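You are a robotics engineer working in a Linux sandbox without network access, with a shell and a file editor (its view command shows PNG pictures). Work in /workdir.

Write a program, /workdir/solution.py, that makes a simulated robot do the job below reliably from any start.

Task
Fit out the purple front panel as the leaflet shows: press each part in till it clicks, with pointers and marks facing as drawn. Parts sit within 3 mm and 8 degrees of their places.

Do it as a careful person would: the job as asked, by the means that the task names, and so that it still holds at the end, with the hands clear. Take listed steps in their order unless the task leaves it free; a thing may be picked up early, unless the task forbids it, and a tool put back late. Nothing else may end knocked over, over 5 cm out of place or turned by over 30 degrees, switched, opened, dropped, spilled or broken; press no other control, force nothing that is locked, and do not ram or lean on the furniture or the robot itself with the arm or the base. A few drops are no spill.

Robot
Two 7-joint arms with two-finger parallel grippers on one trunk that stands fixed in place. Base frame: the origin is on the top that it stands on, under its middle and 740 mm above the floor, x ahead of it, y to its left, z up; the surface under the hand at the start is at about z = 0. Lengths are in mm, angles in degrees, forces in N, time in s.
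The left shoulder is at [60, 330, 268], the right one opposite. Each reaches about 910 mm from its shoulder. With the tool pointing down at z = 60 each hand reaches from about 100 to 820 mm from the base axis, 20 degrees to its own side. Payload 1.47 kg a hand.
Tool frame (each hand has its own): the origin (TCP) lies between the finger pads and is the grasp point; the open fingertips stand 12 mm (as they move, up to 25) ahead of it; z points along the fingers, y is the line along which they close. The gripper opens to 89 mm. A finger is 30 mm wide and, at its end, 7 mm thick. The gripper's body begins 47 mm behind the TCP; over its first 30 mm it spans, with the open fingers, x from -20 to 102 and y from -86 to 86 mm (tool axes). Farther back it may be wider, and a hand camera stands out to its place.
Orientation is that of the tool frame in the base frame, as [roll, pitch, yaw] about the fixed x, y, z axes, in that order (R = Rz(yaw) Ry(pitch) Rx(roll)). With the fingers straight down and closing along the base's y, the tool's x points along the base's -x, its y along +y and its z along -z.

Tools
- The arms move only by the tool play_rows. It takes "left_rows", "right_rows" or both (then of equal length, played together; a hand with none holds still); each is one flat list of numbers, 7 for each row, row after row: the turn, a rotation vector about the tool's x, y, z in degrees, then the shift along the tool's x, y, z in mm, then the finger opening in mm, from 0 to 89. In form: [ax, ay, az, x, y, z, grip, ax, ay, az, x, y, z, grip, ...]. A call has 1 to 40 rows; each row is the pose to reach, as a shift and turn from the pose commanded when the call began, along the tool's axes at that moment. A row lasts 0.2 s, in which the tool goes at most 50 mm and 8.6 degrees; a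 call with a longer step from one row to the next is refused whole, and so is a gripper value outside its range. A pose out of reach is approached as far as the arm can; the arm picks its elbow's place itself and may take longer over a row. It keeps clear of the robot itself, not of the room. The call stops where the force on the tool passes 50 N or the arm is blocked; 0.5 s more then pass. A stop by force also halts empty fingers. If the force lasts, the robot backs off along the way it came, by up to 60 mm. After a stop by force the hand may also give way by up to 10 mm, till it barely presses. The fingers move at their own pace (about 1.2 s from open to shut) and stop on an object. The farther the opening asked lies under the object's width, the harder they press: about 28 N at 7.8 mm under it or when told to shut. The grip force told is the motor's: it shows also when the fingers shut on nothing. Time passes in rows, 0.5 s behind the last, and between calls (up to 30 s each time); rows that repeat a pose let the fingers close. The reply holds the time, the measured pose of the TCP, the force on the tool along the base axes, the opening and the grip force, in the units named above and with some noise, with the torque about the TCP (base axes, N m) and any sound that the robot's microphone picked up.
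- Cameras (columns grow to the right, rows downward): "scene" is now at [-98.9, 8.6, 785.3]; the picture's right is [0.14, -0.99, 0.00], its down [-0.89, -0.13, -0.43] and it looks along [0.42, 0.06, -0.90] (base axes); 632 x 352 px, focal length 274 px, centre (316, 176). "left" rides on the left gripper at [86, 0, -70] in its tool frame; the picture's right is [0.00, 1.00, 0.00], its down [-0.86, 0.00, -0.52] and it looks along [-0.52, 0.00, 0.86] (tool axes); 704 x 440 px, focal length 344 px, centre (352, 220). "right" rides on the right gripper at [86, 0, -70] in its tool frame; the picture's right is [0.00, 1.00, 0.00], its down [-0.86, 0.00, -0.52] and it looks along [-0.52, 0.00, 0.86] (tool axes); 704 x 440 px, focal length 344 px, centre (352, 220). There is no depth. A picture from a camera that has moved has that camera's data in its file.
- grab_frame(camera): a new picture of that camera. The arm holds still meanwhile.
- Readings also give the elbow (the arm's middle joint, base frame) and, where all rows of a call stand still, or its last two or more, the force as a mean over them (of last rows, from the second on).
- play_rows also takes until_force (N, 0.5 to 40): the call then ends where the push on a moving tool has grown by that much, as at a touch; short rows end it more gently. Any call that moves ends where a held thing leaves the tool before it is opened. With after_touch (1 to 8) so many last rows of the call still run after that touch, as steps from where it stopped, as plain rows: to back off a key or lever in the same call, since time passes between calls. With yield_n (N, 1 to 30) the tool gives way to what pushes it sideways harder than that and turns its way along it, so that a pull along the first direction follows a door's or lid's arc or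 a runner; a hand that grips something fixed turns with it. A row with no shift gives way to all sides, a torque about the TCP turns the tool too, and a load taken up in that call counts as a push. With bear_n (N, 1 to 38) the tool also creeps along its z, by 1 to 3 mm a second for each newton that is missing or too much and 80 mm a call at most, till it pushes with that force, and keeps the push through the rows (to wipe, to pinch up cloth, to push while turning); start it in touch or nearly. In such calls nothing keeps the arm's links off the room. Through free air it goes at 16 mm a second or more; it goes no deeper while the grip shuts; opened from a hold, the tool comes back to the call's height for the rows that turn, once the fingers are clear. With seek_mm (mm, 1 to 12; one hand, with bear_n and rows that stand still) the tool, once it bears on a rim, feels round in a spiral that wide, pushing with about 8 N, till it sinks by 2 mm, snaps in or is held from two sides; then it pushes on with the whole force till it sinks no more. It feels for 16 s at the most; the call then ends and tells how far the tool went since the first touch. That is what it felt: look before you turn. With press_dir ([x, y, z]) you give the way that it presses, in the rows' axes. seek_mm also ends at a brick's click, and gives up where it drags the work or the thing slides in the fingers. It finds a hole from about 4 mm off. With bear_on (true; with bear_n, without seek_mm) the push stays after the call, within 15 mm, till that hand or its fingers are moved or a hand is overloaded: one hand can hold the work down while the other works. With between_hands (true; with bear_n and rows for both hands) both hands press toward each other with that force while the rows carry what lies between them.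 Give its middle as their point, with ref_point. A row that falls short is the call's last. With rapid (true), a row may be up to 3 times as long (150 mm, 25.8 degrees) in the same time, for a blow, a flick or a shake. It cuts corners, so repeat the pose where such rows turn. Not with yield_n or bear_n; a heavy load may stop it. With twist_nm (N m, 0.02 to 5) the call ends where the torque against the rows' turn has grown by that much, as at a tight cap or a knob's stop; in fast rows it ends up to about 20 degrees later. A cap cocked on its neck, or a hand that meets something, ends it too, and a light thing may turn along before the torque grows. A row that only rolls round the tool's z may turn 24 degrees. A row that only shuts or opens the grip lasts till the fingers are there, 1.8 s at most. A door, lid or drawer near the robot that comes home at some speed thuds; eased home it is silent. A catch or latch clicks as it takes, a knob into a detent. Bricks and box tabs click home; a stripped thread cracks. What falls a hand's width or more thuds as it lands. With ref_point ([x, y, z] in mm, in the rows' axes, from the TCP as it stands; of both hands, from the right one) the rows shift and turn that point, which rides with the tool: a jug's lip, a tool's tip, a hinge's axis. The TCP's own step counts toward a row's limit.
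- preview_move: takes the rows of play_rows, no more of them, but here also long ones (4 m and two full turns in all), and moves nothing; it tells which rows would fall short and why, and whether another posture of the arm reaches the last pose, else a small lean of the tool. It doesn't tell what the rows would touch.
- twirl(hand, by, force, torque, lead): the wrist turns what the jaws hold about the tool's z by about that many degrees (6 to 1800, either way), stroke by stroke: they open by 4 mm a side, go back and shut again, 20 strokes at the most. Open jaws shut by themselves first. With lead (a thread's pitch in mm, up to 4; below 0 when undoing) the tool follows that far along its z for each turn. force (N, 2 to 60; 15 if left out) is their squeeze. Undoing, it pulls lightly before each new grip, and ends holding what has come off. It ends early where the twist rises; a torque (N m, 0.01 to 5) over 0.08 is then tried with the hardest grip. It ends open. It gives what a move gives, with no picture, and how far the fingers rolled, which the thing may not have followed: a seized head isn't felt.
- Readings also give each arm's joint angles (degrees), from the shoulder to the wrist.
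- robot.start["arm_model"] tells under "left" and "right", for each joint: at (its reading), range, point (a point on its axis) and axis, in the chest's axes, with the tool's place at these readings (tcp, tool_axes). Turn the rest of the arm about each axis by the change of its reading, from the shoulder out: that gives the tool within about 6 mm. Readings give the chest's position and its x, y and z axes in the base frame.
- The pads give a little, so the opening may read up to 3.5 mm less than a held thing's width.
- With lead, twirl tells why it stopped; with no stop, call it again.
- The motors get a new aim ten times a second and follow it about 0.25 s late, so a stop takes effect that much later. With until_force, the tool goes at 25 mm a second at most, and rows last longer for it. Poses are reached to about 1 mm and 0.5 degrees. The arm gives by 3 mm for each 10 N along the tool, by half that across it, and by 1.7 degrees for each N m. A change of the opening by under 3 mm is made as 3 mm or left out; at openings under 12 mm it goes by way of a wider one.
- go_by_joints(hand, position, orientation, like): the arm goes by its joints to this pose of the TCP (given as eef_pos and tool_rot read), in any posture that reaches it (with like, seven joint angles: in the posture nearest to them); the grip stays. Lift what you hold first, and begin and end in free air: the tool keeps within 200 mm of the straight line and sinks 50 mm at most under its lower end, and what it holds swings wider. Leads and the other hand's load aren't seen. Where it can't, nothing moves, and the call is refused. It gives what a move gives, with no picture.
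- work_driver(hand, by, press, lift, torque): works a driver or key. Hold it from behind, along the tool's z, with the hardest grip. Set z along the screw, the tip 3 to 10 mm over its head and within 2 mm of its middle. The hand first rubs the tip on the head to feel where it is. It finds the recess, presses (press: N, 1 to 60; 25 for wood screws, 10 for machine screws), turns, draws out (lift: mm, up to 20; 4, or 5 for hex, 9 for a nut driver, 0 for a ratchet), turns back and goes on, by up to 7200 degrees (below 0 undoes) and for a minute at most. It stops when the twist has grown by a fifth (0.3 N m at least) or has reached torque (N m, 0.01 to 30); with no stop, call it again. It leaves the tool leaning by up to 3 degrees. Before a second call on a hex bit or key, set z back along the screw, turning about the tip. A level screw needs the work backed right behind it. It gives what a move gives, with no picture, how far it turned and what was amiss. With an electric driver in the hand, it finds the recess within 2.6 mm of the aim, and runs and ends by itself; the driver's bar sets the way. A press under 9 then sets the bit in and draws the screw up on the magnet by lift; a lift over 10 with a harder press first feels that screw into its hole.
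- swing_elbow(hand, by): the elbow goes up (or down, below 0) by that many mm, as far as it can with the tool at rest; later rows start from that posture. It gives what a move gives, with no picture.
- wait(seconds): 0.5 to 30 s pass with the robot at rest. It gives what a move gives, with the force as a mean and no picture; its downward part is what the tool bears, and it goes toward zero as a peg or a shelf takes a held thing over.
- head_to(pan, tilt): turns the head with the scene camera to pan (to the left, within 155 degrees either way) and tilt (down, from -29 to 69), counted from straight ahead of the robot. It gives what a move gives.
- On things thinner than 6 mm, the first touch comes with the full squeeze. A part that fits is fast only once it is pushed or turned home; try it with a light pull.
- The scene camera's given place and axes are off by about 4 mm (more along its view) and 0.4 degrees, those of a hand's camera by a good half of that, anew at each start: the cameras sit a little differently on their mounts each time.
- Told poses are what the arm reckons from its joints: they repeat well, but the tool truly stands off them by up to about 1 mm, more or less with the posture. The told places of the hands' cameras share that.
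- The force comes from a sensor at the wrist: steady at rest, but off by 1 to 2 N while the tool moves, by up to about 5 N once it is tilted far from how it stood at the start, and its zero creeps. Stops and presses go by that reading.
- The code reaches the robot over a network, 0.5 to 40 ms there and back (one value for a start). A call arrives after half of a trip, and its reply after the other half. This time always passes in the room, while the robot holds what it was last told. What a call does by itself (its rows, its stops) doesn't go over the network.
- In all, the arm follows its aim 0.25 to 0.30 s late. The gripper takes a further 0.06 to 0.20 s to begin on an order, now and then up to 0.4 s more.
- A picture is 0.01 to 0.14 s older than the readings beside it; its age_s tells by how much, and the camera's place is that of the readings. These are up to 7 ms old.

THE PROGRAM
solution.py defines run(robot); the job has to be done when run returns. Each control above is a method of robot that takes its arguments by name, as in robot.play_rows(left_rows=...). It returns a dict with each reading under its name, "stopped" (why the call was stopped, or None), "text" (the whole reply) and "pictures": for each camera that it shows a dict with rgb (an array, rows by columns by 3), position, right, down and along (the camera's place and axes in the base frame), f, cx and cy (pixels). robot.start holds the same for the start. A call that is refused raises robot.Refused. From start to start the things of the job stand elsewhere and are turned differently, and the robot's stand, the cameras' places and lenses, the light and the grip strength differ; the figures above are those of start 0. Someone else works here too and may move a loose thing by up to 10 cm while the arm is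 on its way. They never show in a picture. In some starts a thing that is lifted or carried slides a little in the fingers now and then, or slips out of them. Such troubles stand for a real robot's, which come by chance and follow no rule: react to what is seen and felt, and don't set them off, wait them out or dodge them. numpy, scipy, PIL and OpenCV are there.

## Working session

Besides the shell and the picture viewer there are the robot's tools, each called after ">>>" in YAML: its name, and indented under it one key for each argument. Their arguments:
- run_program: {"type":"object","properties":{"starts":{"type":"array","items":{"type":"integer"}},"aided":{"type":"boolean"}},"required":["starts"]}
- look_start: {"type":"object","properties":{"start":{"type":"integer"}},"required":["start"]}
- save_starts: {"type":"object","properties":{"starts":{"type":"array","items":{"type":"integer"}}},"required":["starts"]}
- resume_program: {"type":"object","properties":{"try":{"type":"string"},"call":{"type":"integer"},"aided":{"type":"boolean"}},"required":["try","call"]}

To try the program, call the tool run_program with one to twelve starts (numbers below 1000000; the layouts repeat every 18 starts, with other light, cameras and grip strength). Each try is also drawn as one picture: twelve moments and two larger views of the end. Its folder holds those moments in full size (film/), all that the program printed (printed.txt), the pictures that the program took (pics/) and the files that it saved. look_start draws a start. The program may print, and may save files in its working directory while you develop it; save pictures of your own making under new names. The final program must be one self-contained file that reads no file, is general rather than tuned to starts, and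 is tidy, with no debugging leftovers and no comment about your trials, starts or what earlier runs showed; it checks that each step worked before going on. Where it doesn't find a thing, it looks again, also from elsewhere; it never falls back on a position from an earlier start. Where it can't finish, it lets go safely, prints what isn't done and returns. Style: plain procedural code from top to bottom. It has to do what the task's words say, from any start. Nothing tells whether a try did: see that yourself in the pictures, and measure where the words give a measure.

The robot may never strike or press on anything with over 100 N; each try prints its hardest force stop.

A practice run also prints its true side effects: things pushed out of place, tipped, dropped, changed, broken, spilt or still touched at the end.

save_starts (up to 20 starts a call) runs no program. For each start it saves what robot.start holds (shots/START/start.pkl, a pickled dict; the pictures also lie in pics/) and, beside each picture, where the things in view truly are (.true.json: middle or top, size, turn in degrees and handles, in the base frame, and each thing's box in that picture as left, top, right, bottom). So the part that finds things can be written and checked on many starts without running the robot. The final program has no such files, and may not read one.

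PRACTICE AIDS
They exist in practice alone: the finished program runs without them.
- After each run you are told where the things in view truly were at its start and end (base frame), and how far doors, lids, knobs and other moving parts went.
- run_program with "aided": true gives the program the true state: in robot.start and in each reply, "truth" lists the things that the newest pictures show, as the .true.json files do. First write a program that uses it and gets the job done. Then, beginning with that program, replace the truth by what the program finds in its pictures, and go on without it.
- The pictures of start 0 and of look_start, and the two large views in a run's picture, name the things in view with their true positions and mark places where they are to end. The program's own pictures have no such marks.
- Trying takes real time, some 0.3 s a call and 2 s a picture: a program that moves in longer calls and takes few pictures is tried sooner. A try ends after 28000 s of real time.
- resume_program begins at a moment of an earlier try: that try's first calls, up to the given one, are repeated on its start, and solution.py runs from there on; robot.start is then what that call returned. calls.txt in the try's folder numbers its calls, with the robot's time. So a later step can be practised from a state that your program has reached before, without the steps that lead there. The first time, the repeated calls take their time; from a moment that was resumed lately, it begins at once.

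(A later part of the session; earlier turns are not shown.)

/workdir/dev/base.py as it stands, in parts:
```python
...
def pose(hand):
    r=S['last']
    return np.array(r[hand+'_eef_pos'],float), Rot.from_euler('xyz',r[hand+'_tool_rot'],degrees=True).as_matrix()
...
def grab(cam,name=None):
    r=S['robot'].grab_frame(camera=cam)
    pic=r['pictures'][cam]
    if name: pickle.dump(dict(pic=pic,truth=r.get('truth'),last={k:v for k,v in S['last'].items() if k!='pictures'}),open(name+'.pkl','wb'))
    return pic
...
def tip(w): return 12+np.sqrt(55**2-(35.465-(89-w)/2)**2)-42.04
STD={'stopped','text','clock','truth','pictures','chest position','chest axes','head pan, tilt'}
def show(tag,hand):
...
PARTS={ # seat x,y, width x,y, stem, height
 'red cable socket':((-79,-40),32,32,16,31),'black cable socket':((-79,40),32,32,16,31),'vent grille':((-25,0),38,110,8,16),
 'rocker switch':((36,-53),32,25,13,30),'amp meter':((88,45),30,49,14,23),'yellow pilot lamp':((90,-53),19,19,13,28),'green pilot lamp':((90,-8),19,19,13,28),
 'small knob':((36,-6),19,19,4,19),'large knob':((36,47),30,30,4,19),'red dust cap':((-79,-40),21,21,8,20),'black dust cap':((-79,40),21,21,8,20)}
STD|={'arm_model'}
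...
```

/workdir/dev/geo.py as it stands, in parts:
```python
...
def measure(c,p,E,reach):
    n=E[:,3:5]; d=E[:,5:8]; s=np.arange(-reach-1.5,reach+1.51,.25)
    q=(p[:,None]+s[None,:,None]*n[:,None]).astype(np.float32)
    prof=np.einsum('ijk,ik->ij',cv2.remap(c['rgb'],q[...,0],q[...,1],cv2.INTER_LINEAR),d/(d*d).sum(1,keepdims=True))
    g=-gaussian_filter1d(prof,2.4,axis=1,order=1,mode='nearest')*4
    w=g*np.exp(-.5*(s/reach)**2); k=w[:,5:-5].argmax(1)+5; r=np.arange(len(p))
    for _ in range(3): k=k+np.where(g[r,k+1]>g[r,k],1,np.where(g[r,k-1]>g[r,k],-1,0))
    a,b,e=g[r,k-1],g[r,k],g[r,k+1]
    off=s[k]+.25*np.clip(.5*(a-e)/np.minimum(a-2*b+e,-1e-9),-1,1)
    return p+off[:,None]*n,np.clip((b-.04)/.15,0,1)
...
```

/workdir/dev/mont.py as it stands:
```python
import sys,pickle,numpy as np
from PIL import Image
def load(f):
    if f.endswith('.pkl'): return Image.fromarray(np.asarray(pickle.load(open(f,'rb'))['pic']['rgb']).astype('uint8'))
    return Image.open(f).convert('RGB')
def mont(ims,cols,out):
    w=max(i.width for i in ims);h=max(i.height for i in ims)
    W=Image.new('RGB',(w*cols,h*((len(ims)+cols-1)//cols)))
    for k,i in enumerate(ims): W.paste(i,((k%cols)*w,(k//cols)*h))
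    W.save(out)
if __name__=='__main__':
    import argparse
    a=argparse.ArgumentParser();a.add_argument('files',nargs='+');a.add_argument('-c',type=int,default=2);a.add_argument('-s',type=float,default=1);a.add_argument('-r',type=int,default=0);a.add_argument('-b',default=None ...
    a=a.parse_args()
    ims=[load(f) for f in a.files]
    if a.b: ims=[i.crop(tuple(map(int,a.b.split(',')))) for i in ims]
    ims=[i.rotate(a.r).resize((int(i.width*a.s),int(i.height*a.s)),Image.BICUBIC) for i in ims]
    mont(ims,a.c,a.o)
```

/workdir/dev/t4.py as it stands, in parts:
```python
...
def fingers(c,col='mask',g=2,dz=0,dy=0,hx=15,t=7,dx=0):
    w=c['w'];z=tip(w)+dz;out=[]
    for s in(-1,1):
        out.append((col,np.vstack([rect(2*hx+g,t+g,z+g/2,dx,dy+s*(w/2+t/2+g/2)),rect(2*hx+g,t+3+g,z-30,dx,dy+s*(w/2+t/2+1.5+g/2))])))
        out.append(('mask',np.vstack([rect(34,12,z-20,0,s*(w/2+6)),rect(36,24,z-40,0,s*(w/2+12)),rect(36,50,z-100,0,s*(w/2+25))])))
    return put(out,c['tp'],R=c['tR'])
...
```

View /workdir/pics/m.png

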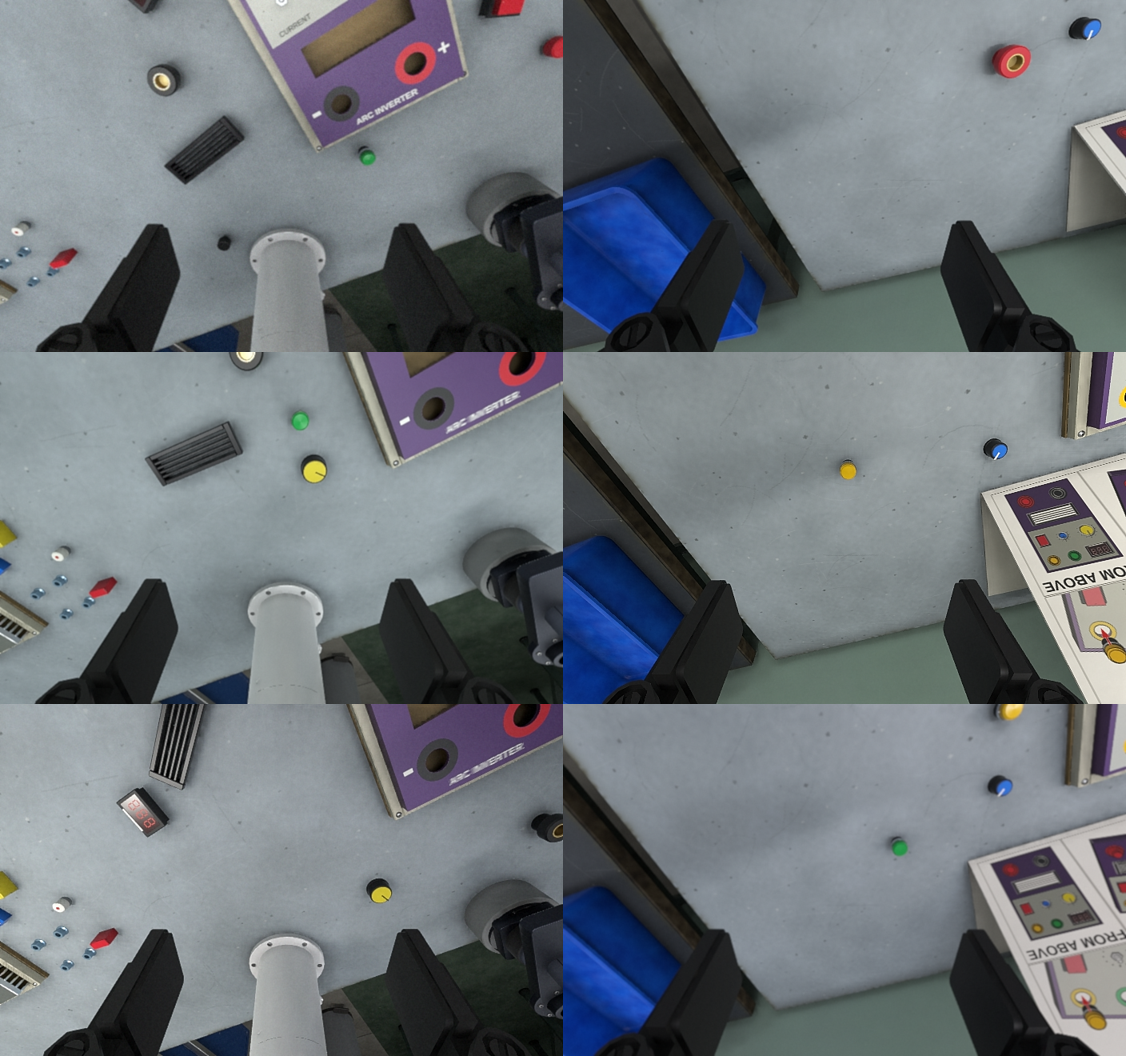

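```bash
mkdir -p /workdir/src; cd /workdir; cat > src/a_model.py <<'EOF'
"""Fits out the welder's purple front panel in the order of the leaflet.

Panel, leaflet and parts are found by matching simple solid models to the pictures. Each part is
picked up, measured in the fingers against the panel, set into its place and pressed till it clicks.

Lengths are in mm, angles in degrees. A "frame" is a pair (rotation matrix, origin). A tool "pose" is
[x, y, z, yaw, pitch]: at pitch 0 the fingers point down, and a positive pitch raises the camera's side.
"""
import itertools

import cv2
import numpy as np
from scipy.ndimage import gaussian_filter1d
from scipy.spatial.transform import Rotation

JOB = {}


class Setback(Exception):
    """A step has not worked and is to be tried anew."""


# ---------------------------------------------------------------- geometry

def turn(axis, angle):
    c, s = np.cos(np.radians(angle)), np.sin(np.radians(angle))
    return np.array({"x": [[1, 0, 0], [0, c, -s], [0, s, c]],
                     "y": [[c, 0, s], [0, 1, 0], [-s, 0, c]],
                     "z": [[c, -s, 0], [s, c, 0], [0, 0, 1]]}[axis])


def spin(vector):
    return Rotation.from_rotvec(vector, degrees=True).as_matrix()


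def wrap(angle, period=360):
    return (angle + period / 2) % period - period / 2


def bearing(vector):
    return np.degrees(np.arctan2(vector[1], vector[0]))


def heading(frame):
    return bearing(frame[0][:, 0])


def lean(frame):
    return np.degrees(np.arccos(np.clip(frame[0][2, 2], -1, 1)))


def level_frame(x, y, z, yaw):
    return turn("z", yaw), np.array([x, y, z], float)


def carry(frame, points):
    return np.asarray(points, float) @ frame[0].T + frame[1]


def chain(outer, inner):
    return outer[0] @ inner[0], carry(outer, inner[1])


def inverse(frame):
    return frame[0].T, -frame[0].T @ frame[1]


def ramp(value, zero, one):
    return np.clip((value - zero) / (one - zero), 0, 1)


def disc(radius, z, x=0, y=0):
    angles = np.linspace(0, 2 * np.pi, 32, endpoint=False)
    return np.c_[x + radius * np.cos(angles), y + radius * np.sin(angles), np.full(32, z)]


def rect(length, width, z, x=0, y=0):
    return np.array([[x + i * length / 2, y + j * width / 2, z] for i in (-1, 1) for j in (-1, 1)])


def drum(radius, low, high, bevel=0, x=0, y=0):
    return np.vstack([disc(radius, low, x, y), disc(radius, high - bevel, x, y), disc(radius - bevel, high, x, y)])


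def block(length, width, low, high, x=0, y=0):
    return np.vstack([rect(length, width, low, x, y), rect(length, width, high, x, y)])


# ---------------------------------------------------------------- the things of the job
# A shape is a list of convex solids (paint, corners). The panel's frame lies in the middle of its face,
# x towards the meter and the lamps. A part's frame lies under its foot and is fitted parallel to that.

# paint: its colour in a picture balanced on the bench, and the tints that it may be taken for
PAINTS = {
    "bench": ((135, 135, 135), ["pale"]),
    "black": ((32, 30, 30), ["dark"]),
    "glass": ((45, 30, 30), ["dark", "red", "half"]),
    "red": ((175, 38, 46), ["red"]),
    "yellow": ((205, 165, 30), ["yellow"]),
    "green": ((42, 140, 62), ["green"]),
    "blue": ((45, 95, 185), ["blue"]),
    "brass": ((175, 140, 75), ["yellow", "half"]),
    "steel": ((135, 135, 138), ["pale", "half"]),
    "white": ((205, 200, 190), ["pale"]),
    "plate": ((180, 178, 162), ["pale"]),
    "cradle": ((150, 143, 122), ["pale", "dark", "yellow"]),
    "purple": ((88, 60, 110), ["purple"]),
    "grey": ((62, 60, 60), ["dark", "pale"]),
    "hole": ((42, 32, 24), ["dark", "yellow", "purple", "pale"]),
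    "unknown": ((np.nan,) * 3, []),
}

FACE = 38.0
PANEL = [("unknown", block(254, 184, -FACE, -30)), ("cradle", block(250, 180, -30, -14)),
         ("purple", block(230, 160, -14, 0)), ("plate", rect(106.2, 150.2, 0, 58)),
         ("green", disc(12.2, 0, 90, -8)), ("hole", disc(7.6, 0, 90, -8)),
         ("yellow", disc(12.2, 0, 90, -53)), ("hole", disc(7.6, 0, 90, -53)),
         ("grey", disc(19.5, 0, -79, 40)), ("hole", disc(10.8, 0, -79, 40)),
         ("red", disc(19.5, 0, -79, -40)), ("hole", disc(10.8, 0, -79, -40)),
         ("hole", rect(26, 45, 0, 88, 45)), ("hole", rect(28, 21, 0, 36, -53)), ("hole", rect(32, 104, 0, -25)),
         ("unknown", drum(6.5, 0, 13, 3, 36, 47)), ("unknown", drum(6.5, 0, 13, 3, 36, -6))]

# The leaflet stands like a tent; its frame lies in the middle of its front lower edge.
LEAFLET_WIDTH, LEAFLET_SLANT, LEAFLET_LEAN = 420, 282, 20
LEAFLET = block(0, LEAFLET_WIDTH, 0, LEAFLET_SLANT) @ turn("y", LEAFLET_LEAN).T


# A part: its size; seat, its foot's place on the panel; travel, how far it goes in; head, the heights
# between which it is gripped; tips, the fingertips' height on it; repeat, the turn after which it
# looks the same (0 for any).
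def socket(paint, y):
    return dict(size=(32, 32, 31), seat=(-79, y, -17.5), travel=17.5, head=(18, 31), tips=20, repeat=0,
                shape=[(paint, drum(10, 0, 17.5)), (paint, drum(15.9, 17.5, 31, 1.7)), ("brass", disc(8.6, 31.1))])


def lamp(paint, y):
    return dict(size=(19.4, 19.4, 28), seat=(90, y, -14), travel=14, head=(14, 25), tips=12, repeat=0,
                shape=[("black", drum(7, 0, 13.5)), ("steel", drum(9.6, 13.5, 17)),
                       (paint, np.vstack([drum(9.1, 17, 25), disc(6.8, 27.5)]))])


def knob(paint, line, radius, y):
    return dict(size=(2 * radius, 2 * radius, 19), seat=(36, y, 2), travel=11, head=(6, 19), tips=4, repeat=360,
                shape=[("black", drum(radius + .2, 0, 3)), ("black", drum(radius - .6, 3, 18.2, 1)),
                       (paint, disc(radius - 2.5, 18.4)), (line, rect(radius - 1.5, 1.7, 18.7, radius / 2 + .3))])


def cap(paint, y):
    return dict(size=(21, 21, 20), seat=(-79, y, 5.3), travel=8.2, head=(9, 20), tips=10.5, repeat=0,
                shape=[(paint, drum(4.9, 0, 8)), (paint, drum(10.4, 8, 20, 1.5))], needs=paint + " socket")


PARTS = {
    "red socket": socket("red", -40),
    "black socket": socket("black", 40),
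    "vent grille": dict(size=(38, 110, 16), seat=(-25, 0, -7), travel=7, head=(7, 16), tips=6, repeat=180,
                        shape=[("black", block(30.4, 102.4, 0, 7)), ("black", block(37.9, 109.3, 7, 15.6))]),
    "rocker switch": dict(size=(32, 25, 30), seat=(36, -53, -16), travel=16, head=(16, 21), tips=12, repeat=360,
                          shape=[("black", block(26.6, 20, 0, 15.6)), ("black", block(31.6, 24.6, 15.6, 19.8)),
                                 ("red", np.vstack([rect(24.4, 18, 19.8, .5), rect(0, 18, 30, 12.2),
                                                    rect(0, 18, 25, -12.6)]))]),
    "amp meter": dict(size=(30, 49, 23), seat=(88, 45, -14), travel=14, head=(14, 23), tips=11, repeat=360,
                      shape=[("black", block(24.6, 43.8, 0, 14)), ("black", block(29.9, 48.7, 14, 22.3)),
                             ("glass", rect(22, 42, 22.4)), ("white", rect(2.3, 30.2, 23.1, -12.9))]),
    "yellow lamp": lamp("yellow", -53),
    "green lamp": lamp("green", -8),
    "small knob": knob("blue", "white", 10, -6),
    "large knob": knob("yellow", "black", 15.5, 47),
    "red cap": cap("red", -40),
    "black cap": cap("black", 40),
}


def is_round(name):
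    return PARTS[name]["size"][0] == PARTS[name]["size"][1]


def corners(name, frame):
    return carry(frame, np.vstack([points for _, points in PARTS[name]["shape"]]))


def middle(name, frame):
    return carry(frame, [0, 0, PARTS[name]["size"][2] / 2])


def about_middle(name, rotation, centre):
    return rotation, centre - rotation[:, 2] * PARTS[name]["size"][2] / 2


def seat(name):
    return JOB["panel"][0], carry(JOB["panel"], PARTS[name]["seat"])


def misturn(name, frame):
    """The turn that would make a part face as the leaflet shows."""
    repeat = PARTS[name]["repeat"]
    return wrap(heading(JOB["panel"]) - heading(frame), repeat) if repeat else 0


# ---------------------------------------------------------------- the robot's own shape

SIDE = {"left": 1, "right": -1}
SHOULDER = {hand: np.array([60., 330 * side]) for hand, side in SIDE.items()}
CAMERA = np.array([86., 0, -70])
FLANGE = np.array([0., 0, -247])
OPEN, SHUT = 89, 0
PITCH_RANGE = (-28, 68)


def fingertip(opening):
    """How far the fingertips stand ahead of the TCP; the fingers swing on links of 55 mm."""
    return np.sqrt(55 ** 2 - (opening / 2 - 9) ** 2) - 30


def tool_frame(pose):
    return turn("z", pose[3]) @ turn("y", 180 + pose[4]), np.array(pose[:3], float)


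def reading(hand, what):
    return np.array(JOB["reading"][f"{hand}_{what}"], float)


def tool(hand):
    return Rotation.from_euler("xyz", reading(hand, "tool_rot"), degrees=True).as_matrix(), reading(hand, "eef_pos")


def call(control, **arguments):
    reply = getattr(JOB["robot"], control)(**arguments)
    if "left_eef_pos" in reply:
        JOB["reading"] = reply
    for sound in JOB["heard"]:
        JOB["heard"][sound] += sound in str(reply.get("heard"))
    return reply


EOF
cat > src/b_vision.py <<'EOF'
# ---------------------------------------------------------------- pictures

def make_view(picture, mount=np.zeros(6), fingers=()):
    """A picture with its camera's frame, and its colours balanced on the bench."""
    u, _, v = np.linalg.svd(np.array([picture["right"], picture["down"], picture["along"]], float).T)
    view = dict(rgb=np.asarray(picture["rgb"], np.float32), frame=(u @ v, np.array(picture["position"], float)),
                f=picture["f"], centre=np.array([picture["cx"], picture["cy"]]) - .5, fingers=list(fingers))
    view = remount(view, mount)
    rows, columns = np.mgrid[:len(view["rgb"]):4, :view["rgb"].shape[1]:4]
    sample = view["rgb"][::4, ::4]
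    bench = (np.ptp(sample, axis=2) < .25 * sample.max(2)) & (sample.max(2) > 55)
    bare = bench & on_bench(to_plane(view, np.dstack([columns, rows]), 0))
    bare &= draw(view, backdrop(view) + view["fingers"])[::4, ::4] < 0
    view["rgb"] = view["rgb"] * (135 / np.median(sample[bare if bare.sum() > 300 else bench], axis=0))
    return view


def remount(view, mount):
    return {**view, "frame": chain(view["frame"], (spin(mount[3:]), mount[:3]))}


def finger_solids(frame, opening):
    tip, half = fingertip(opening), opening / 2
    solids = []
    for side in (-1, 1):
        solids.append(np.vstack([rect(33, 10, tip + 1, 0, side * (half + 4)), rect(33, 17, tip - 45, 0, side * (half + 7))]))
        solids.append(np.vstack([rect(40, 28, tip - 36, 0, side * (half + 15)), rect(40, 70, -75, 0, side * (half + 30))]))
    return [("unknown", carry(frame, points)) for points in solids]


def take_view(hand):
    picture = call("grab_frame", camera=hand)["pictures"][hand]
    return make_view(picture, JOB["mount"][hand], finger_solids(tool(hand), reading(hand, "width")))


def project(view, points):
    local = (points - view["frame"][1]) @ view["frame"][0]
    return local[..., :2] / np.maximum(local[..., 2:], 1) * view["f"] + view["centre"]


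def to_plane(view, pixels, z):
    axes, eye = view["frame"]
    rays = (np.asarray(pixels) - view["centre"]) / view["f"] @ axes[:, :2].T + axes[:, 2]
    return eye + rays * (z - eye[2]) / np.minimum(rays[..., 2:], -1e-3)


def sample_at(image, pixels):
    pixels = np.asarray(pixels, np.float32)
    return cv2.remap(image, pixels[..., 0], pixels[..., 1], cv2.INTER_LINEAR)


def on_bench(points):
    """Whether places lie on the stretch of bench that belongs to this job."""
    centre = JOB["panel"][1] if "panel" in JOB else (300, 0)
    return (abs(points[..., 0] - centre[0] + 50) < 350) & (abs(points[..., 1] - centre[1]) < 500)


def tints(view):
    """For each tint, how much each pixel looks like it."""
    if "tints" not in view:
        rgb = cv2.GaussianBlur(view["rgb"], (0, 0), .7)
        hue, saturation, value = cv2.split(cv2.cvtColor(rgb, cv2.COLOR_RGB2HSV))
        vivid = ramp(saturation, .22, .36) * ramp(saturation * value, 14, 28)
        found = {name: vivid * ramp(abs(wrap(hue - centre)), spread + 6, spread - 6) for name, centre, spread in
                 (("red", 352, 28), ("yellow", 50, 30), ("green", 130, 45), ("blue", 215, 28), ("purple", 280, 36))}
        plain = np.clip(1 - sum(found.values()), 0, 1)
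        dark = ramp(rgb.mean(2), 105, 60)
        view["tints"] = dict(found, dark=plain * dark, pale=plain * (1 - dark), half=np.full_like(dark, .6))
    return view["tints"]


def likeness(view, paint):
    maps = tints(view)
    if ("paint", paint) not in maps:
        maps["paint", paint] = np.clip(sum((maps[tint] for tint in PAINTS[paint][1]), 0 * maps["dark"]), 0, 1)
    return maps["paint", paint]


# ---------------------------------------------------------------- drawing models and fitting their edges

def part_solids(view, name, frame):
    """A part's solids in the base frame, from the farthest to the nearest."""
    eye = carry(inverse(frame), view["frame"][1])[2]
    order = sorted(PARTS[name]["shape"], key=lambda s: -max(s[1][0, 2] - eye, eye - s[1][:, 2].max(), 0))
    return [(paint, carry(frame, points)) for paint, points in order]


def panel_solids(view, panel, without=None):
    solids = [(paint, carry(panel, points)) for paint, points in PANEL]
    frames = {name: (panel[0], carry(panel, PARTS[name]["seat"])) for name in JOB["fitted"] if name != without}
    for name in sorted(frames, key=lambda n: -np.linalg.norm(frames[n][1] - view["frame"][1])):
        solids += part_solids(view, name, frames[name])
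    return solids


def backdrop(view):
    """All that is known to be in the picture apart from loose parts and the fingers."""
    solids = [("unknown", drum(56, 0, 60)), ("unknown", block(130, 90, 40, 330, -15))]
    for x, y in SHOULDER.values():
        solids += [("unknown", drum(68, 0, 12, 0, x, y)), ("unknown", drum(52, 0, 300, 0, x, y))]
    if "leaflet" in JOB:
        tent = np.vstack([rect(205, LEAFLET_WIDTH + 12, 0, 97), rect(12, LEAFLET_WIDTH + 20, 272, 97)])
        solids.append(("unknown", carry(JOB["leaflet"], tent)))
    return solids + (panel_solids(view, JOB["panel"]) if "panel" in JOB else [])


def draw(view, solids, corner=(0, 0), size=None, zoom=1):
    """For each pixel of a window, the number of the solid seen there, or -1."""
    width, height = view["rgb"].shape[1::-1] if size is None else size
    labels = np.full((zoom * height, zoom * width), -1, np.int16)
    for number, (_, points) in enumerate(solids):
        depth = (points - view["frame"][1]) @ view["frame"][0][:, 2] - 10
        ahead = depth > 0
        if not ahead.all():
            share = (depth[ahead, None] / (depth[ahead, None] - depth[~ahead]))[..., None]
            cuts = points[ahead, None] * (1 - share) + points[~ahead] * share
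            points = np.vstack([points[ahead], cuts.reshape(-1, 3)])
        if len(points):
            pixels = ((project(view, points) - corner + .5) * zoom - .5) * 16
            cv2.fillConvexPoly(labels, cv2.convexHull(pixels.round().astype(np.int32)), number, shift=4)
    return labels


def model_edges(view, solids, wanted):
    """Points on the visible edges of the wanted solids, each between two of all the solids' corners."""
    labels = draw(view, solids, zoom=2)
    size = np.array(view["rgb"].shape[1::-1])
    colours = np.array([PAINTS[paint][0] for paint, _ in solids] + [PAINTS["bench"][0]])
    firsts = np.cumsum([0] + [len(points) for _, points in solids])
    table = [np.zeros((0, 8))]
    for number in wanted:
        points = solids[number][1]
        if ((points - view["frame"][1]) @ view["frame"][0][:, 2]).min() < 10:
            continue
        pixels = project(view, points)
        start = cv2.convexHull(pixels.astype(np.float32), returnPoints=False)[:, 0]
        end = np.roll(start, -1)
        sides = pixels[end] - pixels[start]
        lengths = np.linalg.norm(sides, axis=1) + 1e-9
        marks = np.r_[0, np.cumsum(lengths)]
        along = np.arange(.5, marks[-1], 1.5)
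        side = np.searchsorted(marks, along) - 1
        share = (along - marks[side]) / lengths[side]
        places = pixels[start[side]] + sides[side] * share[:, None]
        normals = sides[side, ::-1] * (1, -1) / lengths[side, None]
        inner, outer, beyond = (
            labels[tuple(np.clip((places + step * normals) * 2 + 1, 0, 2 * size - 1).astype(int).T[::-1])]
            for step in (-.8, 1, 2))
        contrast = colours[number] - colours[outer]
        good = (inner == number) & (outer < number) & (beyond < number) & (np.linalg.norm(contrast, axis=1) > 45)
        good &= ((places > 6) & (places < size - 7)).all(1)
        table.append(np.c_[firsts[number] + start[side], firsts[number] + end[side], share, normals, contrast][good])
    table = np.vstack(table)
    return dict(ends=table[:, :2].astype(int), share=table[:, 2:3], normals=table[:, 3:5], contrast=table[:, 5:])


def edge_pixels(view, solids, edges):
    pixels = project(view, np.vstack([points for _, points in solids]))
    return pixels[edges["ends"][:, 0]] * (1 - edges["share"]) + pixels[edges["ends"][:, 1]] * edges["share"]


def seen_edges(view, pixels, edges, reach):
    """How far out from each model edge point the picture's edge lies, and how clear it is."""
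    if not len(pixels):
        return np.zeros((2, 0))
    steps = np.arange(-reach - 1.5, reach + 1.6, .25)
    colours = sample_at(view["rgb"], pixels[:, None] + steps[:, None] * edges["normals"][:, None])
    profiles = np.einsum("ijk,ik->ij", colours, edges["contrast"]) / (edges["contrast"] ** 2).sum(1)[:, None]
    slopes = -4 * gaussian_filter1d(profiles, 2.4, axis=1, order=1, mode="nearest")
    rows = np.arange(len(pixels))
    peak = (slopes * np.exp(-.5 * (steps / reach) ** 2))[:, 5:-5].argmax(1) + 5
    for _ in range(3):
        peak += np.argmax([slopes[rows, peak + i] for i in (-1, 0, 1)], axis=0) - 1
    before, top, after = (slopes[rows, peak + i] for i in (-1, 0, 1))
    fine = np.clip(.5 * (before - after) / np.minimum(before - 2 * top + after, -1e-9), -1, 1)
    return np.array([steps[peak] + .25 * fine, ramp(top, .03, .13)])


def fit_edges(scenes, guess, spread, reaches=(6, 4, 3, 2, 2)):
    """Moves a model's numbers till its edges lie on the pictures' edges.

    scenes(numbers) lists (view, solids, which solids count). Gives the numbers and the share of edges met.
    """
    guess, spread = np.array(guess, float), np.array(spread, float)
    numbers, quality = guess.copy(), 0
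    for reach in reaches:
        now = scenes(numbers)
        edges = [model_edges(*scene) for scene in now]
        pixels = [edge_pixels(view, solids, e) for (view, solids, _), e in zip(now, edges)]
        gaps, clarity = np.hstack([seen_edges(s[0], p, e, reach) for s, p, e in zip(now, pixels, edges)])
        if len(gaps) < 10:
            return numbers, 0
        slopes = np.array([np.concatenate([((edge_pixels(view, solids, e) - p) * e["normals"]).sum(1)
                                           for (view, solids, _), p, e in zip(scenes(numbers + step), pixels, edges)])
                           for step in .02 * np.eye(len(numbers))]).T / .02
        change = np.zeros(len(numbers))
        for _ in range(6):
            weights = clarity / (1 + ((gaps - slopes @ change) / (.2 * reach)) ** 2)
            change = np.linalg.solve(slopes.T @ (slopes * weights[:, None]) + np.diag(spread ** -2),
                                     slopes.T @ (weights * gaps) - (numbers - guess) / spread ** 2)
        numbers = numbers + change
        quality = np.mean(clarity * ramp(abs(gaps - slopes @ change), 1.5, .5))
    return numbers, quality


# ---------------------------------------------------------------- finding the panel and the leaflet

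def best_place(view, image, points, weights, xs, ys, z, yaws):
    """The level frame on a grid at which the weighted sum of the image at the points is greatest."""
    origins = np.array(list(itertools.product(xs, ys, [z])))
    best = (-np.inf, None)
    for yaw in yaws:
        scores = sample_at(image, project(view, origins[:, None] + points @ turn("z", yaw).T)) @ weights
        best = max(best, (scores.max(), [*origins[scores.argmax()], yaw]), key=lambda entry: entry[0])
    return best


def match_panel(view, xs, ys, yaws):
    """Matches the pattern of the panel's purple; the score is about 1 for a full match."""
    points = np.array(list(itertools.product(range(-132, 133, 8), range(-100, 101, 8), [0])), float)
    plan = dict(frame=(turn("y", 180), np.array([0, 0, 1e4])), f=1e4, centre=np.array([150, 150]))
    labels = draw(plan, PANEL, size=(300, 300))[tuple(project(plan, points).astype(int).T[::-1])]
    purple = labels == [paint for paint, _ in PANEL].index("purple")
    weights = np.where(purple, 1 / purple.sum(), -1 / (~purple).sum())
    return best_place(view, likeness(view, "purple"), points, weights, xs, ys, FACE, yaws)


def panel_scene(view, panel, cover=()):
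    return view, panel_solids(view, panel) + list(cover) + view["fingers"], range(2, len(PANEL))


def measure_panel(view, cover=()):
    """Updates the panel's frame from a near picture; it has some play in its cradle."""
    numbers, quality = fit_edges(lambda n: [panel_scene(view, level_frame(*n), cover)],
                                 [*JOB["panel"][1][:2], FACE, heading(JOB["panel"])], [3, 3, .5, 1], (9, 6, 4, 2, 2))
    if quality > .4:
        JOB["panel"] = level_frame(*numbers)
    return quality > .4


def find_panel(view):
    score, (x, y, _, yaw) = match_panel(view, range(100, 650, 10), range(-400, 401, 10), range(0, 360, 10))
    if score < .4:
        return False
    fine = np.arange(-10, 11, 2)
    JOB["panel"] = level_frame(*match_panel(view, x + fine, y + fine, yaw + fine / 1.5)[1])
    return True


def find_leaflet(view):
    """Finds the leaflet by its margin, which is lighter than what lies around it."""
    half = LEAFLET_WIDTH / 2
    rim = [(y, 0, 0, -1) for y in np.linspace(-half + 10, half - 10, 20)]
    rim += [(side * half, z, side, 0) for z in np.linspace(10, LEAFLET_SLANT - 10, 14) for side in (-1, 1)]
    points = np.array([[0, y + step * dy, z + step * dz] for step in (-6, 9) for y, z, dy, dz in rim])
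    paper = ramp(view["rgb"][..., 0], 100, 170) * ramp(view["rgb"][..., 0] - view["rgb"][..., 2], 4, 18)
    score, place = best_place(view, paper, points @ turn("y", LEAFLET_LEAN).T, np.repeat([1, -1], len(rim)) / len(rim),
                              range(250, 800, 5), JOB["panel"][1][1] + np.arange(-400, 401, 8), 0, range(-24, 25, 2))
    if score > .3:
        JOB["leaflet"] = level_frame(*place)
    return score > .3


def measure_leaflet(views):
    def scenes(n):
        sheet = [("white", carry(level_frame(*n), LEAFLET))]
        return [(view, sheet + panel_solids(view, JOB["panel"]) + view["fingers"], [0]) for view in views]

    numbers, quality = fit_edges(scenes, [*JOB["leaflet"][1], heading(JOB["leaflet"])], [8, 8, .01, 2], (10, 7, 4, 3))
    if quality > .3:
        JOB["leaflet"] = level_frame(*numbers)


def fit_mount(views):
    """How a hand's camera sits on its mount, from pictures of the panel taken from several sides."""
    near = np.arange(-16, 17, 2)
    x, y, _ = JOB["panel"][1]
    places = [match_panel(view, x + near, y + near, heading(JOB["panel"]) + near[::4] / 8)[1] for view in views]
    numbers, quality = fit_edges(lambda n: [panel_scene(remount(view, n[4:]), level_frame(*n[:4])) for view in views],
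                                 [*np.mean(places, axis=0), *np.zeros(6)], [5, 5, .01, 2, 3, 3, 3, .3, .3, .3],
                                 (14, 10, 7, 4, 3, 2, 2))
    return numbers[4:], level_frame(*numbers[:4]), quality


# ---------------------------------------------------------------- finding parts

def resting_turns(name, tumbled):
    """The ways in which a part may rest, each as a list of rotations about the vertical."""
    def around(rest, span=360, step=15):
        return [turn("z", yaw) @ rest for yaw in range(0, span, step)]

    rests = [np.eye(3), turn("x", 180)] if tumbled else [np.eye(3)]
    if is_round(name):
        return [[rest] for rest in rests] + [around(turn("y", tilt)) for tilt in (72, 90) if tumbled]
    ways = [around(rest, 180, 6 if name == "vent grille" else 12) for rest in rests]
    return ways + [around(turn(axis, 84)) for axis in "xy" if tumbled and name != "vent grille"]


def unexplained(view):
    """How little each pixel looks like the backdrop, and where the backdrop is known at all."""
    solids = backdrop(view) + view["fingers"]
    labels = draw(view, solids)
    paints = np.array([paint for paint, _ in solids] + ["bench"])
    explained = np.zeros(labels.shape, np.float32)
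    for paint in set(paints):
        region = cv2.dilate((paints == paint)[labels].astype(np.uint8), np.ones((5, 5)))
        explained = np.maximum(explained, region * likeness(view, paint))
    known = (paints != "unknown")[labels].astype(np.float32)
    return (1 - explained) * known, known


def match_part(view, odd, known, name, frame, slide):
    """Slides a part's drawing over the picture by up to so many pixels.

    Gives how much of the unexplained it explains, the share of it that looks right, and its frame there.
    """
    solids = part_solids(view, name, frame)
    pixels = project(view, corners(name, frame))
    corner = np.floor(pixels.min(0)).astype(int)
    size = np.ceil(pixels.max(0)).astype(int) - corner + 1
    if size.max() > 500:
        return 0, 0, frame
    labels = draw(view, solids, corner, size, zoom=2)

    def window(image):
        shift = np.c_[np.eye(2), slide - corner]
        return cv2.warpAffine(image, shift, tuple(int(v) for v in size + 2 * slide), flags=cv2.INTER_NEAREST)

    seen, strange = window(known), window(odd)
    layers = [(cv2.resize((labels == number).astype(np.float32), tuple(int(v) for v in size), interpolation=cv2.INTER_AREA),
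               window(likeness(view, paint)) * seen) for number, (paint, _) in enumerate(solids)]
    gains = sum(cv2.matchTemplate(like + strange - seen, layer, cv2.TM_CCORR) for layer, like in layers)
    _, gain, _, (column, row) = cv2.minMaxLoc(gains)
    cut = np.s_[row:row + size[1], column:column + size[0]]
    area = sum(layer for layer, _ in layers)
    share = sum((like[cut] * layer).sum() for layer, like in layers) / max((seen[cut] * area).sum(), .8 * area.sum())
    centre = middle(name, frame)
    moved = to_plane(view, project(view, centre) + (column - slide, row - slide), centre[2])
    return gain, share, about_middle(name, frame[0], moved)


def match_at(view, odd, known, name, rotations, pixel, slide):
    """The best match of a part that rests on the bench or the panel around a pixel."""
    local = carry(inverse(JOB["panel"]), to_plane(view, pixel, FACE + 10))
    floor = FACE if abs(local[0]) < 117 and abs(local[1]) < 82 else 0
    matches = []
    for rotation in rotations:
        height = floor - corners(name, about_middle(name, rotation, np.zeros(3)))[:, 2].min()
        matches.append(match_part(view, odd, known, name, about_middle(name, rotation, to_plane(view, pixel, height)), slide))
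    return max(matches, key=lambda match: match[0])


def fit_part(views, name, frame, spread, axes=np.eye(3), held=False, reaches=(5, 3, 2, 2)):
    """Refines a part's frame; spread tells how far it may shift along and turn about the axes."""
    behind = [panel_solids(view, JOB["panel"], name) + (view["fingers"] if held else []) for view in views]

    def moved(n):
        return about_middle(name, spin(axes @ n[3:]) @ frame[0], middle(name, frame) + axes @ n[:3])

    def scenes(n):
        return [(view, solids + part_solids(view, name, moved(n)) + ([] if held else view["fingers"]),
                 len(solids) + np.arange(len(PARTS[name]["shape"]))) for view, solids in zip(views, behind)]

    numbers, quality = fit_edges(scenes, np.zeros(6), spread, reaches)
    return moved(numbers), quality


def mark_strength(view, name, frame):
    """How clearly a part's pointer or white mark shows where the frame puts it."""
    def colours(xs, ys, z):
        points = np.array([[[x, y, z] for y in ys] for x in xs], float)
        return sample_at(view["rgb"], project(view, carry(frame, points)))

    if name == "amp meter":
        return np.median(colours([-13.4, -12.9, -12.4], range(-12, 13, 2), 23)[..., 1], axis=1).max()
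    if name == "rocker switch":
        green = colours(np.arange(7.5, 11, .3), np.arange(-2, 2.1, .3), 29.5)[..., 1]
        return green.max() - np.median(green)
    red = colours(np.linspace(2.5, PARTS[name]["size"][0] / 2 - 3.5, 10), [-.4, 0, .4], 18.6)[..., 0].mean()
    return red if name == "small knob" else -red


def read_mark(view, name, frame):
    """Turns an upright part's frame to where its pointer or mark is."""
    if PARTS[name]["repeat"] != 360:
        return frame
    frames = [(frame[0] @ turn("z", yaw), frame[1]) for yaw in range(0, 360, 2 if is_round(name) else 180)]
    return max(frames, key=lambda candidate: mark_strength(view, name, candidate))


def fit_upright(views, name, frame):
    spread = [4, 4, .1 if frame[1][2] < 5 else 2, .05, .05, 6]
    frame, quality = fit_part(views, name, frame, spread)
    if name == "rocker switch":
        fits = [(frame, quality), fit_part(views, name, (frame[0] @ turn("z", 180), frame[1]), spread)]
        return max(fits, key=lambda fit: fit[1] + min(mark_strength(views[-1], name, fit[0]), 40) / 150)
    if PARTS[name]["repeat"] == 360:
        return fit_part(views, name, read_mark(views[-1], name, frame), spread, reaches=(3, 2))
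    return frame, quality


def find_parts(view):
    """The loose parts that a picture shows, as name: (frame, quality)."""
    odd, known = unexplained(view)
    rest, found = odd.copy(), {}
    names = [name for name in PARTS if name not in JOB["fitted"]]
    for _ in range(3):
        mask = cv2.morphologyEx((rest > .6).astype(np.uint8), cv2.MORPH_CLOSE, np.ones((3, 3)))
        _, blobs, boxes, centres = cv2.connectedComponentsWithStats(cv2.morphologyEx(mask, cv2.MORPH_OPEN, np.ones((5, 5))))
        for number in range(1, len(boxes)):
            place = to_plane(view, centres[number], 12)
            scale = np.linalg.norm(place - view["frame"][1]) / view["f"]
            if not (names and on_bench(place) and scale < 2 and 110 < boxes[number, 4] * scale ** 2 < 14000):
                continue
            slide = int(boxes[number, 2:4].max() / 2 + 6 / scale)
            matches = [(*match_at(view, rest, known, name, rotations, centres[number], slide), name)
                       for name in names for rotations in resting_turns(name, name in JOB["tumbled"])]
            gain, share, frame, name = max(matches, key=lambda match: match[0] * match[1] ** 2)
            if share < .68:
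                rest[blobs == number] = 0
                continue
            if lean(frame) < 1:
                frame, quality = fit_upright([view], name, frame)
            else:
                frame, quality = fit_part([view], name, frame, [4, 4, 1, 6, 6, 8])
            covered = cv2.dilate((draw(view, part_solids(view, name, frame)) >= 0).astype(np.uint8), np.ones((7, 7))) > 0
            rest[covered], known[covered] = 0, 0
            if quality > .45 and quality * share > found.get(name, (None, 0))[1]:
                found[name] = frame, quality * share
    return found


def study_part(views, name, centre):
    """How a part lies that may have tumbled, from pictures taken from different sides."""
    maps = [unexplained(view) for view in views]
    best = (-np.inf, None)
    for rotations in resting_turns(name, True):
        starts = [match_at(view, *pair, name, rotations, project(view, centre), 25)[2] for view, pair in zip(views, maps)]
        for start in starts:
            start = about_middle(name, start[0], sight_crossing(views, [middle(name, frame) for frame in starts]))
            frame, quality = fit_part(views, name, start, [3, 3, 3, 8, 8, 8], reaches=(7, 5, 3, 2, 2))
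            gain = sum(match_part(view, *pair, name, frame, 0)[0] for view, pair in zip(views, maps))
            best = max(best, (gain * (1 + quality), frame), key=lambda entry: entry[0])
    return best[1]


def sight_crossing(views, points):
    """The place nearest to the lines of sight from each camera through its point."""
    matrix, target = .01 * np.eye(3), .01 * np.mean(points, axis=0)
    for view, point in zip(views, points):
        ray = (point - view["frame"][1]) / np.linalg.norm(point - view["frame"][1])
        across = np.eye(3) - np.outer(ray, ray)
        matrix, target = matrix + across, target + across @ point
    return np.linalg.solve(matrix, target)


def fit_held(view, name, expected, axes):
    """The frame of a part in the fingers, which may have slid or turned since it was gripped."""
    twist = 10 if "knob" in name else .5

    def fit_from(frame, spread):
        frame, quality = fit_part([view], name, frame, spread, axes, held=True)
        if "knob" in name and lean(frame) < 45:
            return fit_part([view], name, read_mark(view, name, frame), spread, axes, held=True, reaches=(3, 2))
        return frame, quality

    unmoved = fit_from(expected, [.5, .7, .1, .1, .1, twist])
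    fits = [(unmoved[0], unmoved[1] + .06)]
    slides = [(0, 0, 0), (0, 3, 0), (0, 6, 0), (-4, 0, 0), (0, 0, -12), (0, 0, 12)]
    for ahead, drop, tilt in slides if unmoved[1] < .85 else []:
        centre = middle(name, expected) + ahead * axes[:, 0] - (0, 0, drop)
        fits.append(fit_from(about_middle(name, spin(tilt * axes[:, 1]) @ expected[0], centre), [1.5, .7, 2, .5, 3, twist]))
    return max(fits, key=lambda fit: fit[1])


EOF
cat > dev/lib.py <<'EOF'
import sys,glob,pickle,time,json,os,numpy as np
from PIL import Image
np.set_printoptions(suppress=True,linewidth=220,precision=2)
exec(compile(''.join(open(f).read() for f in sorted(glob.glob('/workdir/src/*.py'))),'sol','exec'))
from mont import mont
NM={'red socket':'red cable socket','black socket':'black cable socket','yellow lamp':'yellow pilot lamp','green lamp':'green pilot lamp','red cap':'red dust cap','black cap':'black dust cap'}
def tn(n): return NM.get(n,n)
def overlay(view,solids,wanted=None,box=None,s=3):
    E=model_edges(view,solids,range(len(solids)) if wanted is None else wanted); p=edge_pixels(view,solids,E)
    if box is None: box=(int(p[:,0].min()-15),int(p[:,1].min()-15),int(p[:,0].max()+15),int(p[:,1].max()+15))
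    im=Image.fromarray(np.clip(view['rgb'],0,255).astype('uint8')).crop(box); im=np.array(im.resize((int(im.width*s),int(im.height*s)),Image.BICUBIC))
    for q in ((p-box[:2]+.5)*s-.5).round().astype(int):
        if 0<=q[0]<im.shape[1] and 0<=q[1]<im.shape[0]: im[q[1],q[0]]=(0,255,255)
    return Image.fromarray(im[::-1,::-1])
EOF
cat > dev/t5.py <<'EOF'
from lib import *
def V(d):
    JOB['reading']=d['last']; h=min(SIDE,key=lambda h:np.linalg.norm(d['pic']['position']-reading(h,'eef_pos')))
    return make_view(d['pic'],JOB['mount'][h],finger_solids(tool(h),reading(h,'width'))),h
def setup(run):
    LD=lambda n: pickle.load(open(f'{run}/{n}.pkl','rb'))
    JOB.clear(); JOB.update(fitted=[],tumbled=set(),mount={h:np.zeros(6) for h in SIDE})
    if os.path.exists(run+'/job.pk') and __name__!='__main__': JOB.update(pickle.load(open(run+'/job.pk','rb'))); return LD
    t=time.time(); d=LD('scene'); v=make_view(d['pic']); T={t['name']:t for t in d['truth']}
    print(run,find_panel(v),JOB['panel'][1],heading(JOB['panel']).round(1),find_leaflet(v),JOB['leaflet'][1],heading(JOB['leaflet']).round(1),T['leaflet']['centre'],T['leaflet']['yaw'],round(time.time()-t,1))
    for h in SIDE:
        JOB['mount'][h],JOB['panel'],q=fit_mount([V(LD(f'cal_{h}{i}'))[0] for i in range(3)])
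        measure_leaflet([V(LD(n))[0] for n in (f'cal_{h}2',f'survey_{h}0')])
        print('  ',h,JOB['mount'][h],JOB['panel'][1],heading(JOB['panel']).round(2),q.round(2),JOB['leaflet'][1],heading(JOB['leaflet']).round(1))
    pickle.dump(JOB,open(run+'/job.pk','wb'))
    return LD
if __name__=='__main__':
    for run in sorted(glob.glob('/workdir/runs/008*')): setup(run)
    for s in range(18):
        JOB.clear(); JOB.update(fitted=[])
        v=make_view(pickle.load(open(f'/workdir/shots/{s}/start.pkl','rb'))['pictures']['scene']); T={t['name']:t for t in json.load(open(f'/workdir/shots/{s}/pics/000_scene.true.json'))['things']}
        print(s,find_panel(v) and (JOB['panel'][1][:2]-T['front panel']['centre'][:2]),heading(JOB['panel']).round(),find_leaflet(v) and (carry(JOB['leaflet'],[96.5,0,0])[:2]-T['leaflet']['centre'][:2]).round(),end=' | ')
EOF
cd dev; time python3 t5.py; df -h /workdir | tail -1
```

```text
/dev/vda        252G  2.0G   80G   3% /Traceback (most recent call last):
  File "/workdir/dev/t5.py", line 18, in <module>
    for run in sorted(glob.glob('/workdir/runs/008*')): setup(run)
                                                        ~~~~~^^^^^
  File "/workdir/dev/t5.py", line 10, in setup
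    print(run,find_panel(v),JOB['panel'][1],heading(JOB['panel']).round(1),find_leaflet(v),JOB['leaflet'][1],heading(JOB['leaflet']).round(1),T['leaflet']['centre'],T['leaflet']['yaw'],round(time.time()-t,1))
                            ~~~^^^^^^^^^
KeyError: 'panel'

real	0m8.898s
user	0m10.906s
sys	0m1.968s
```

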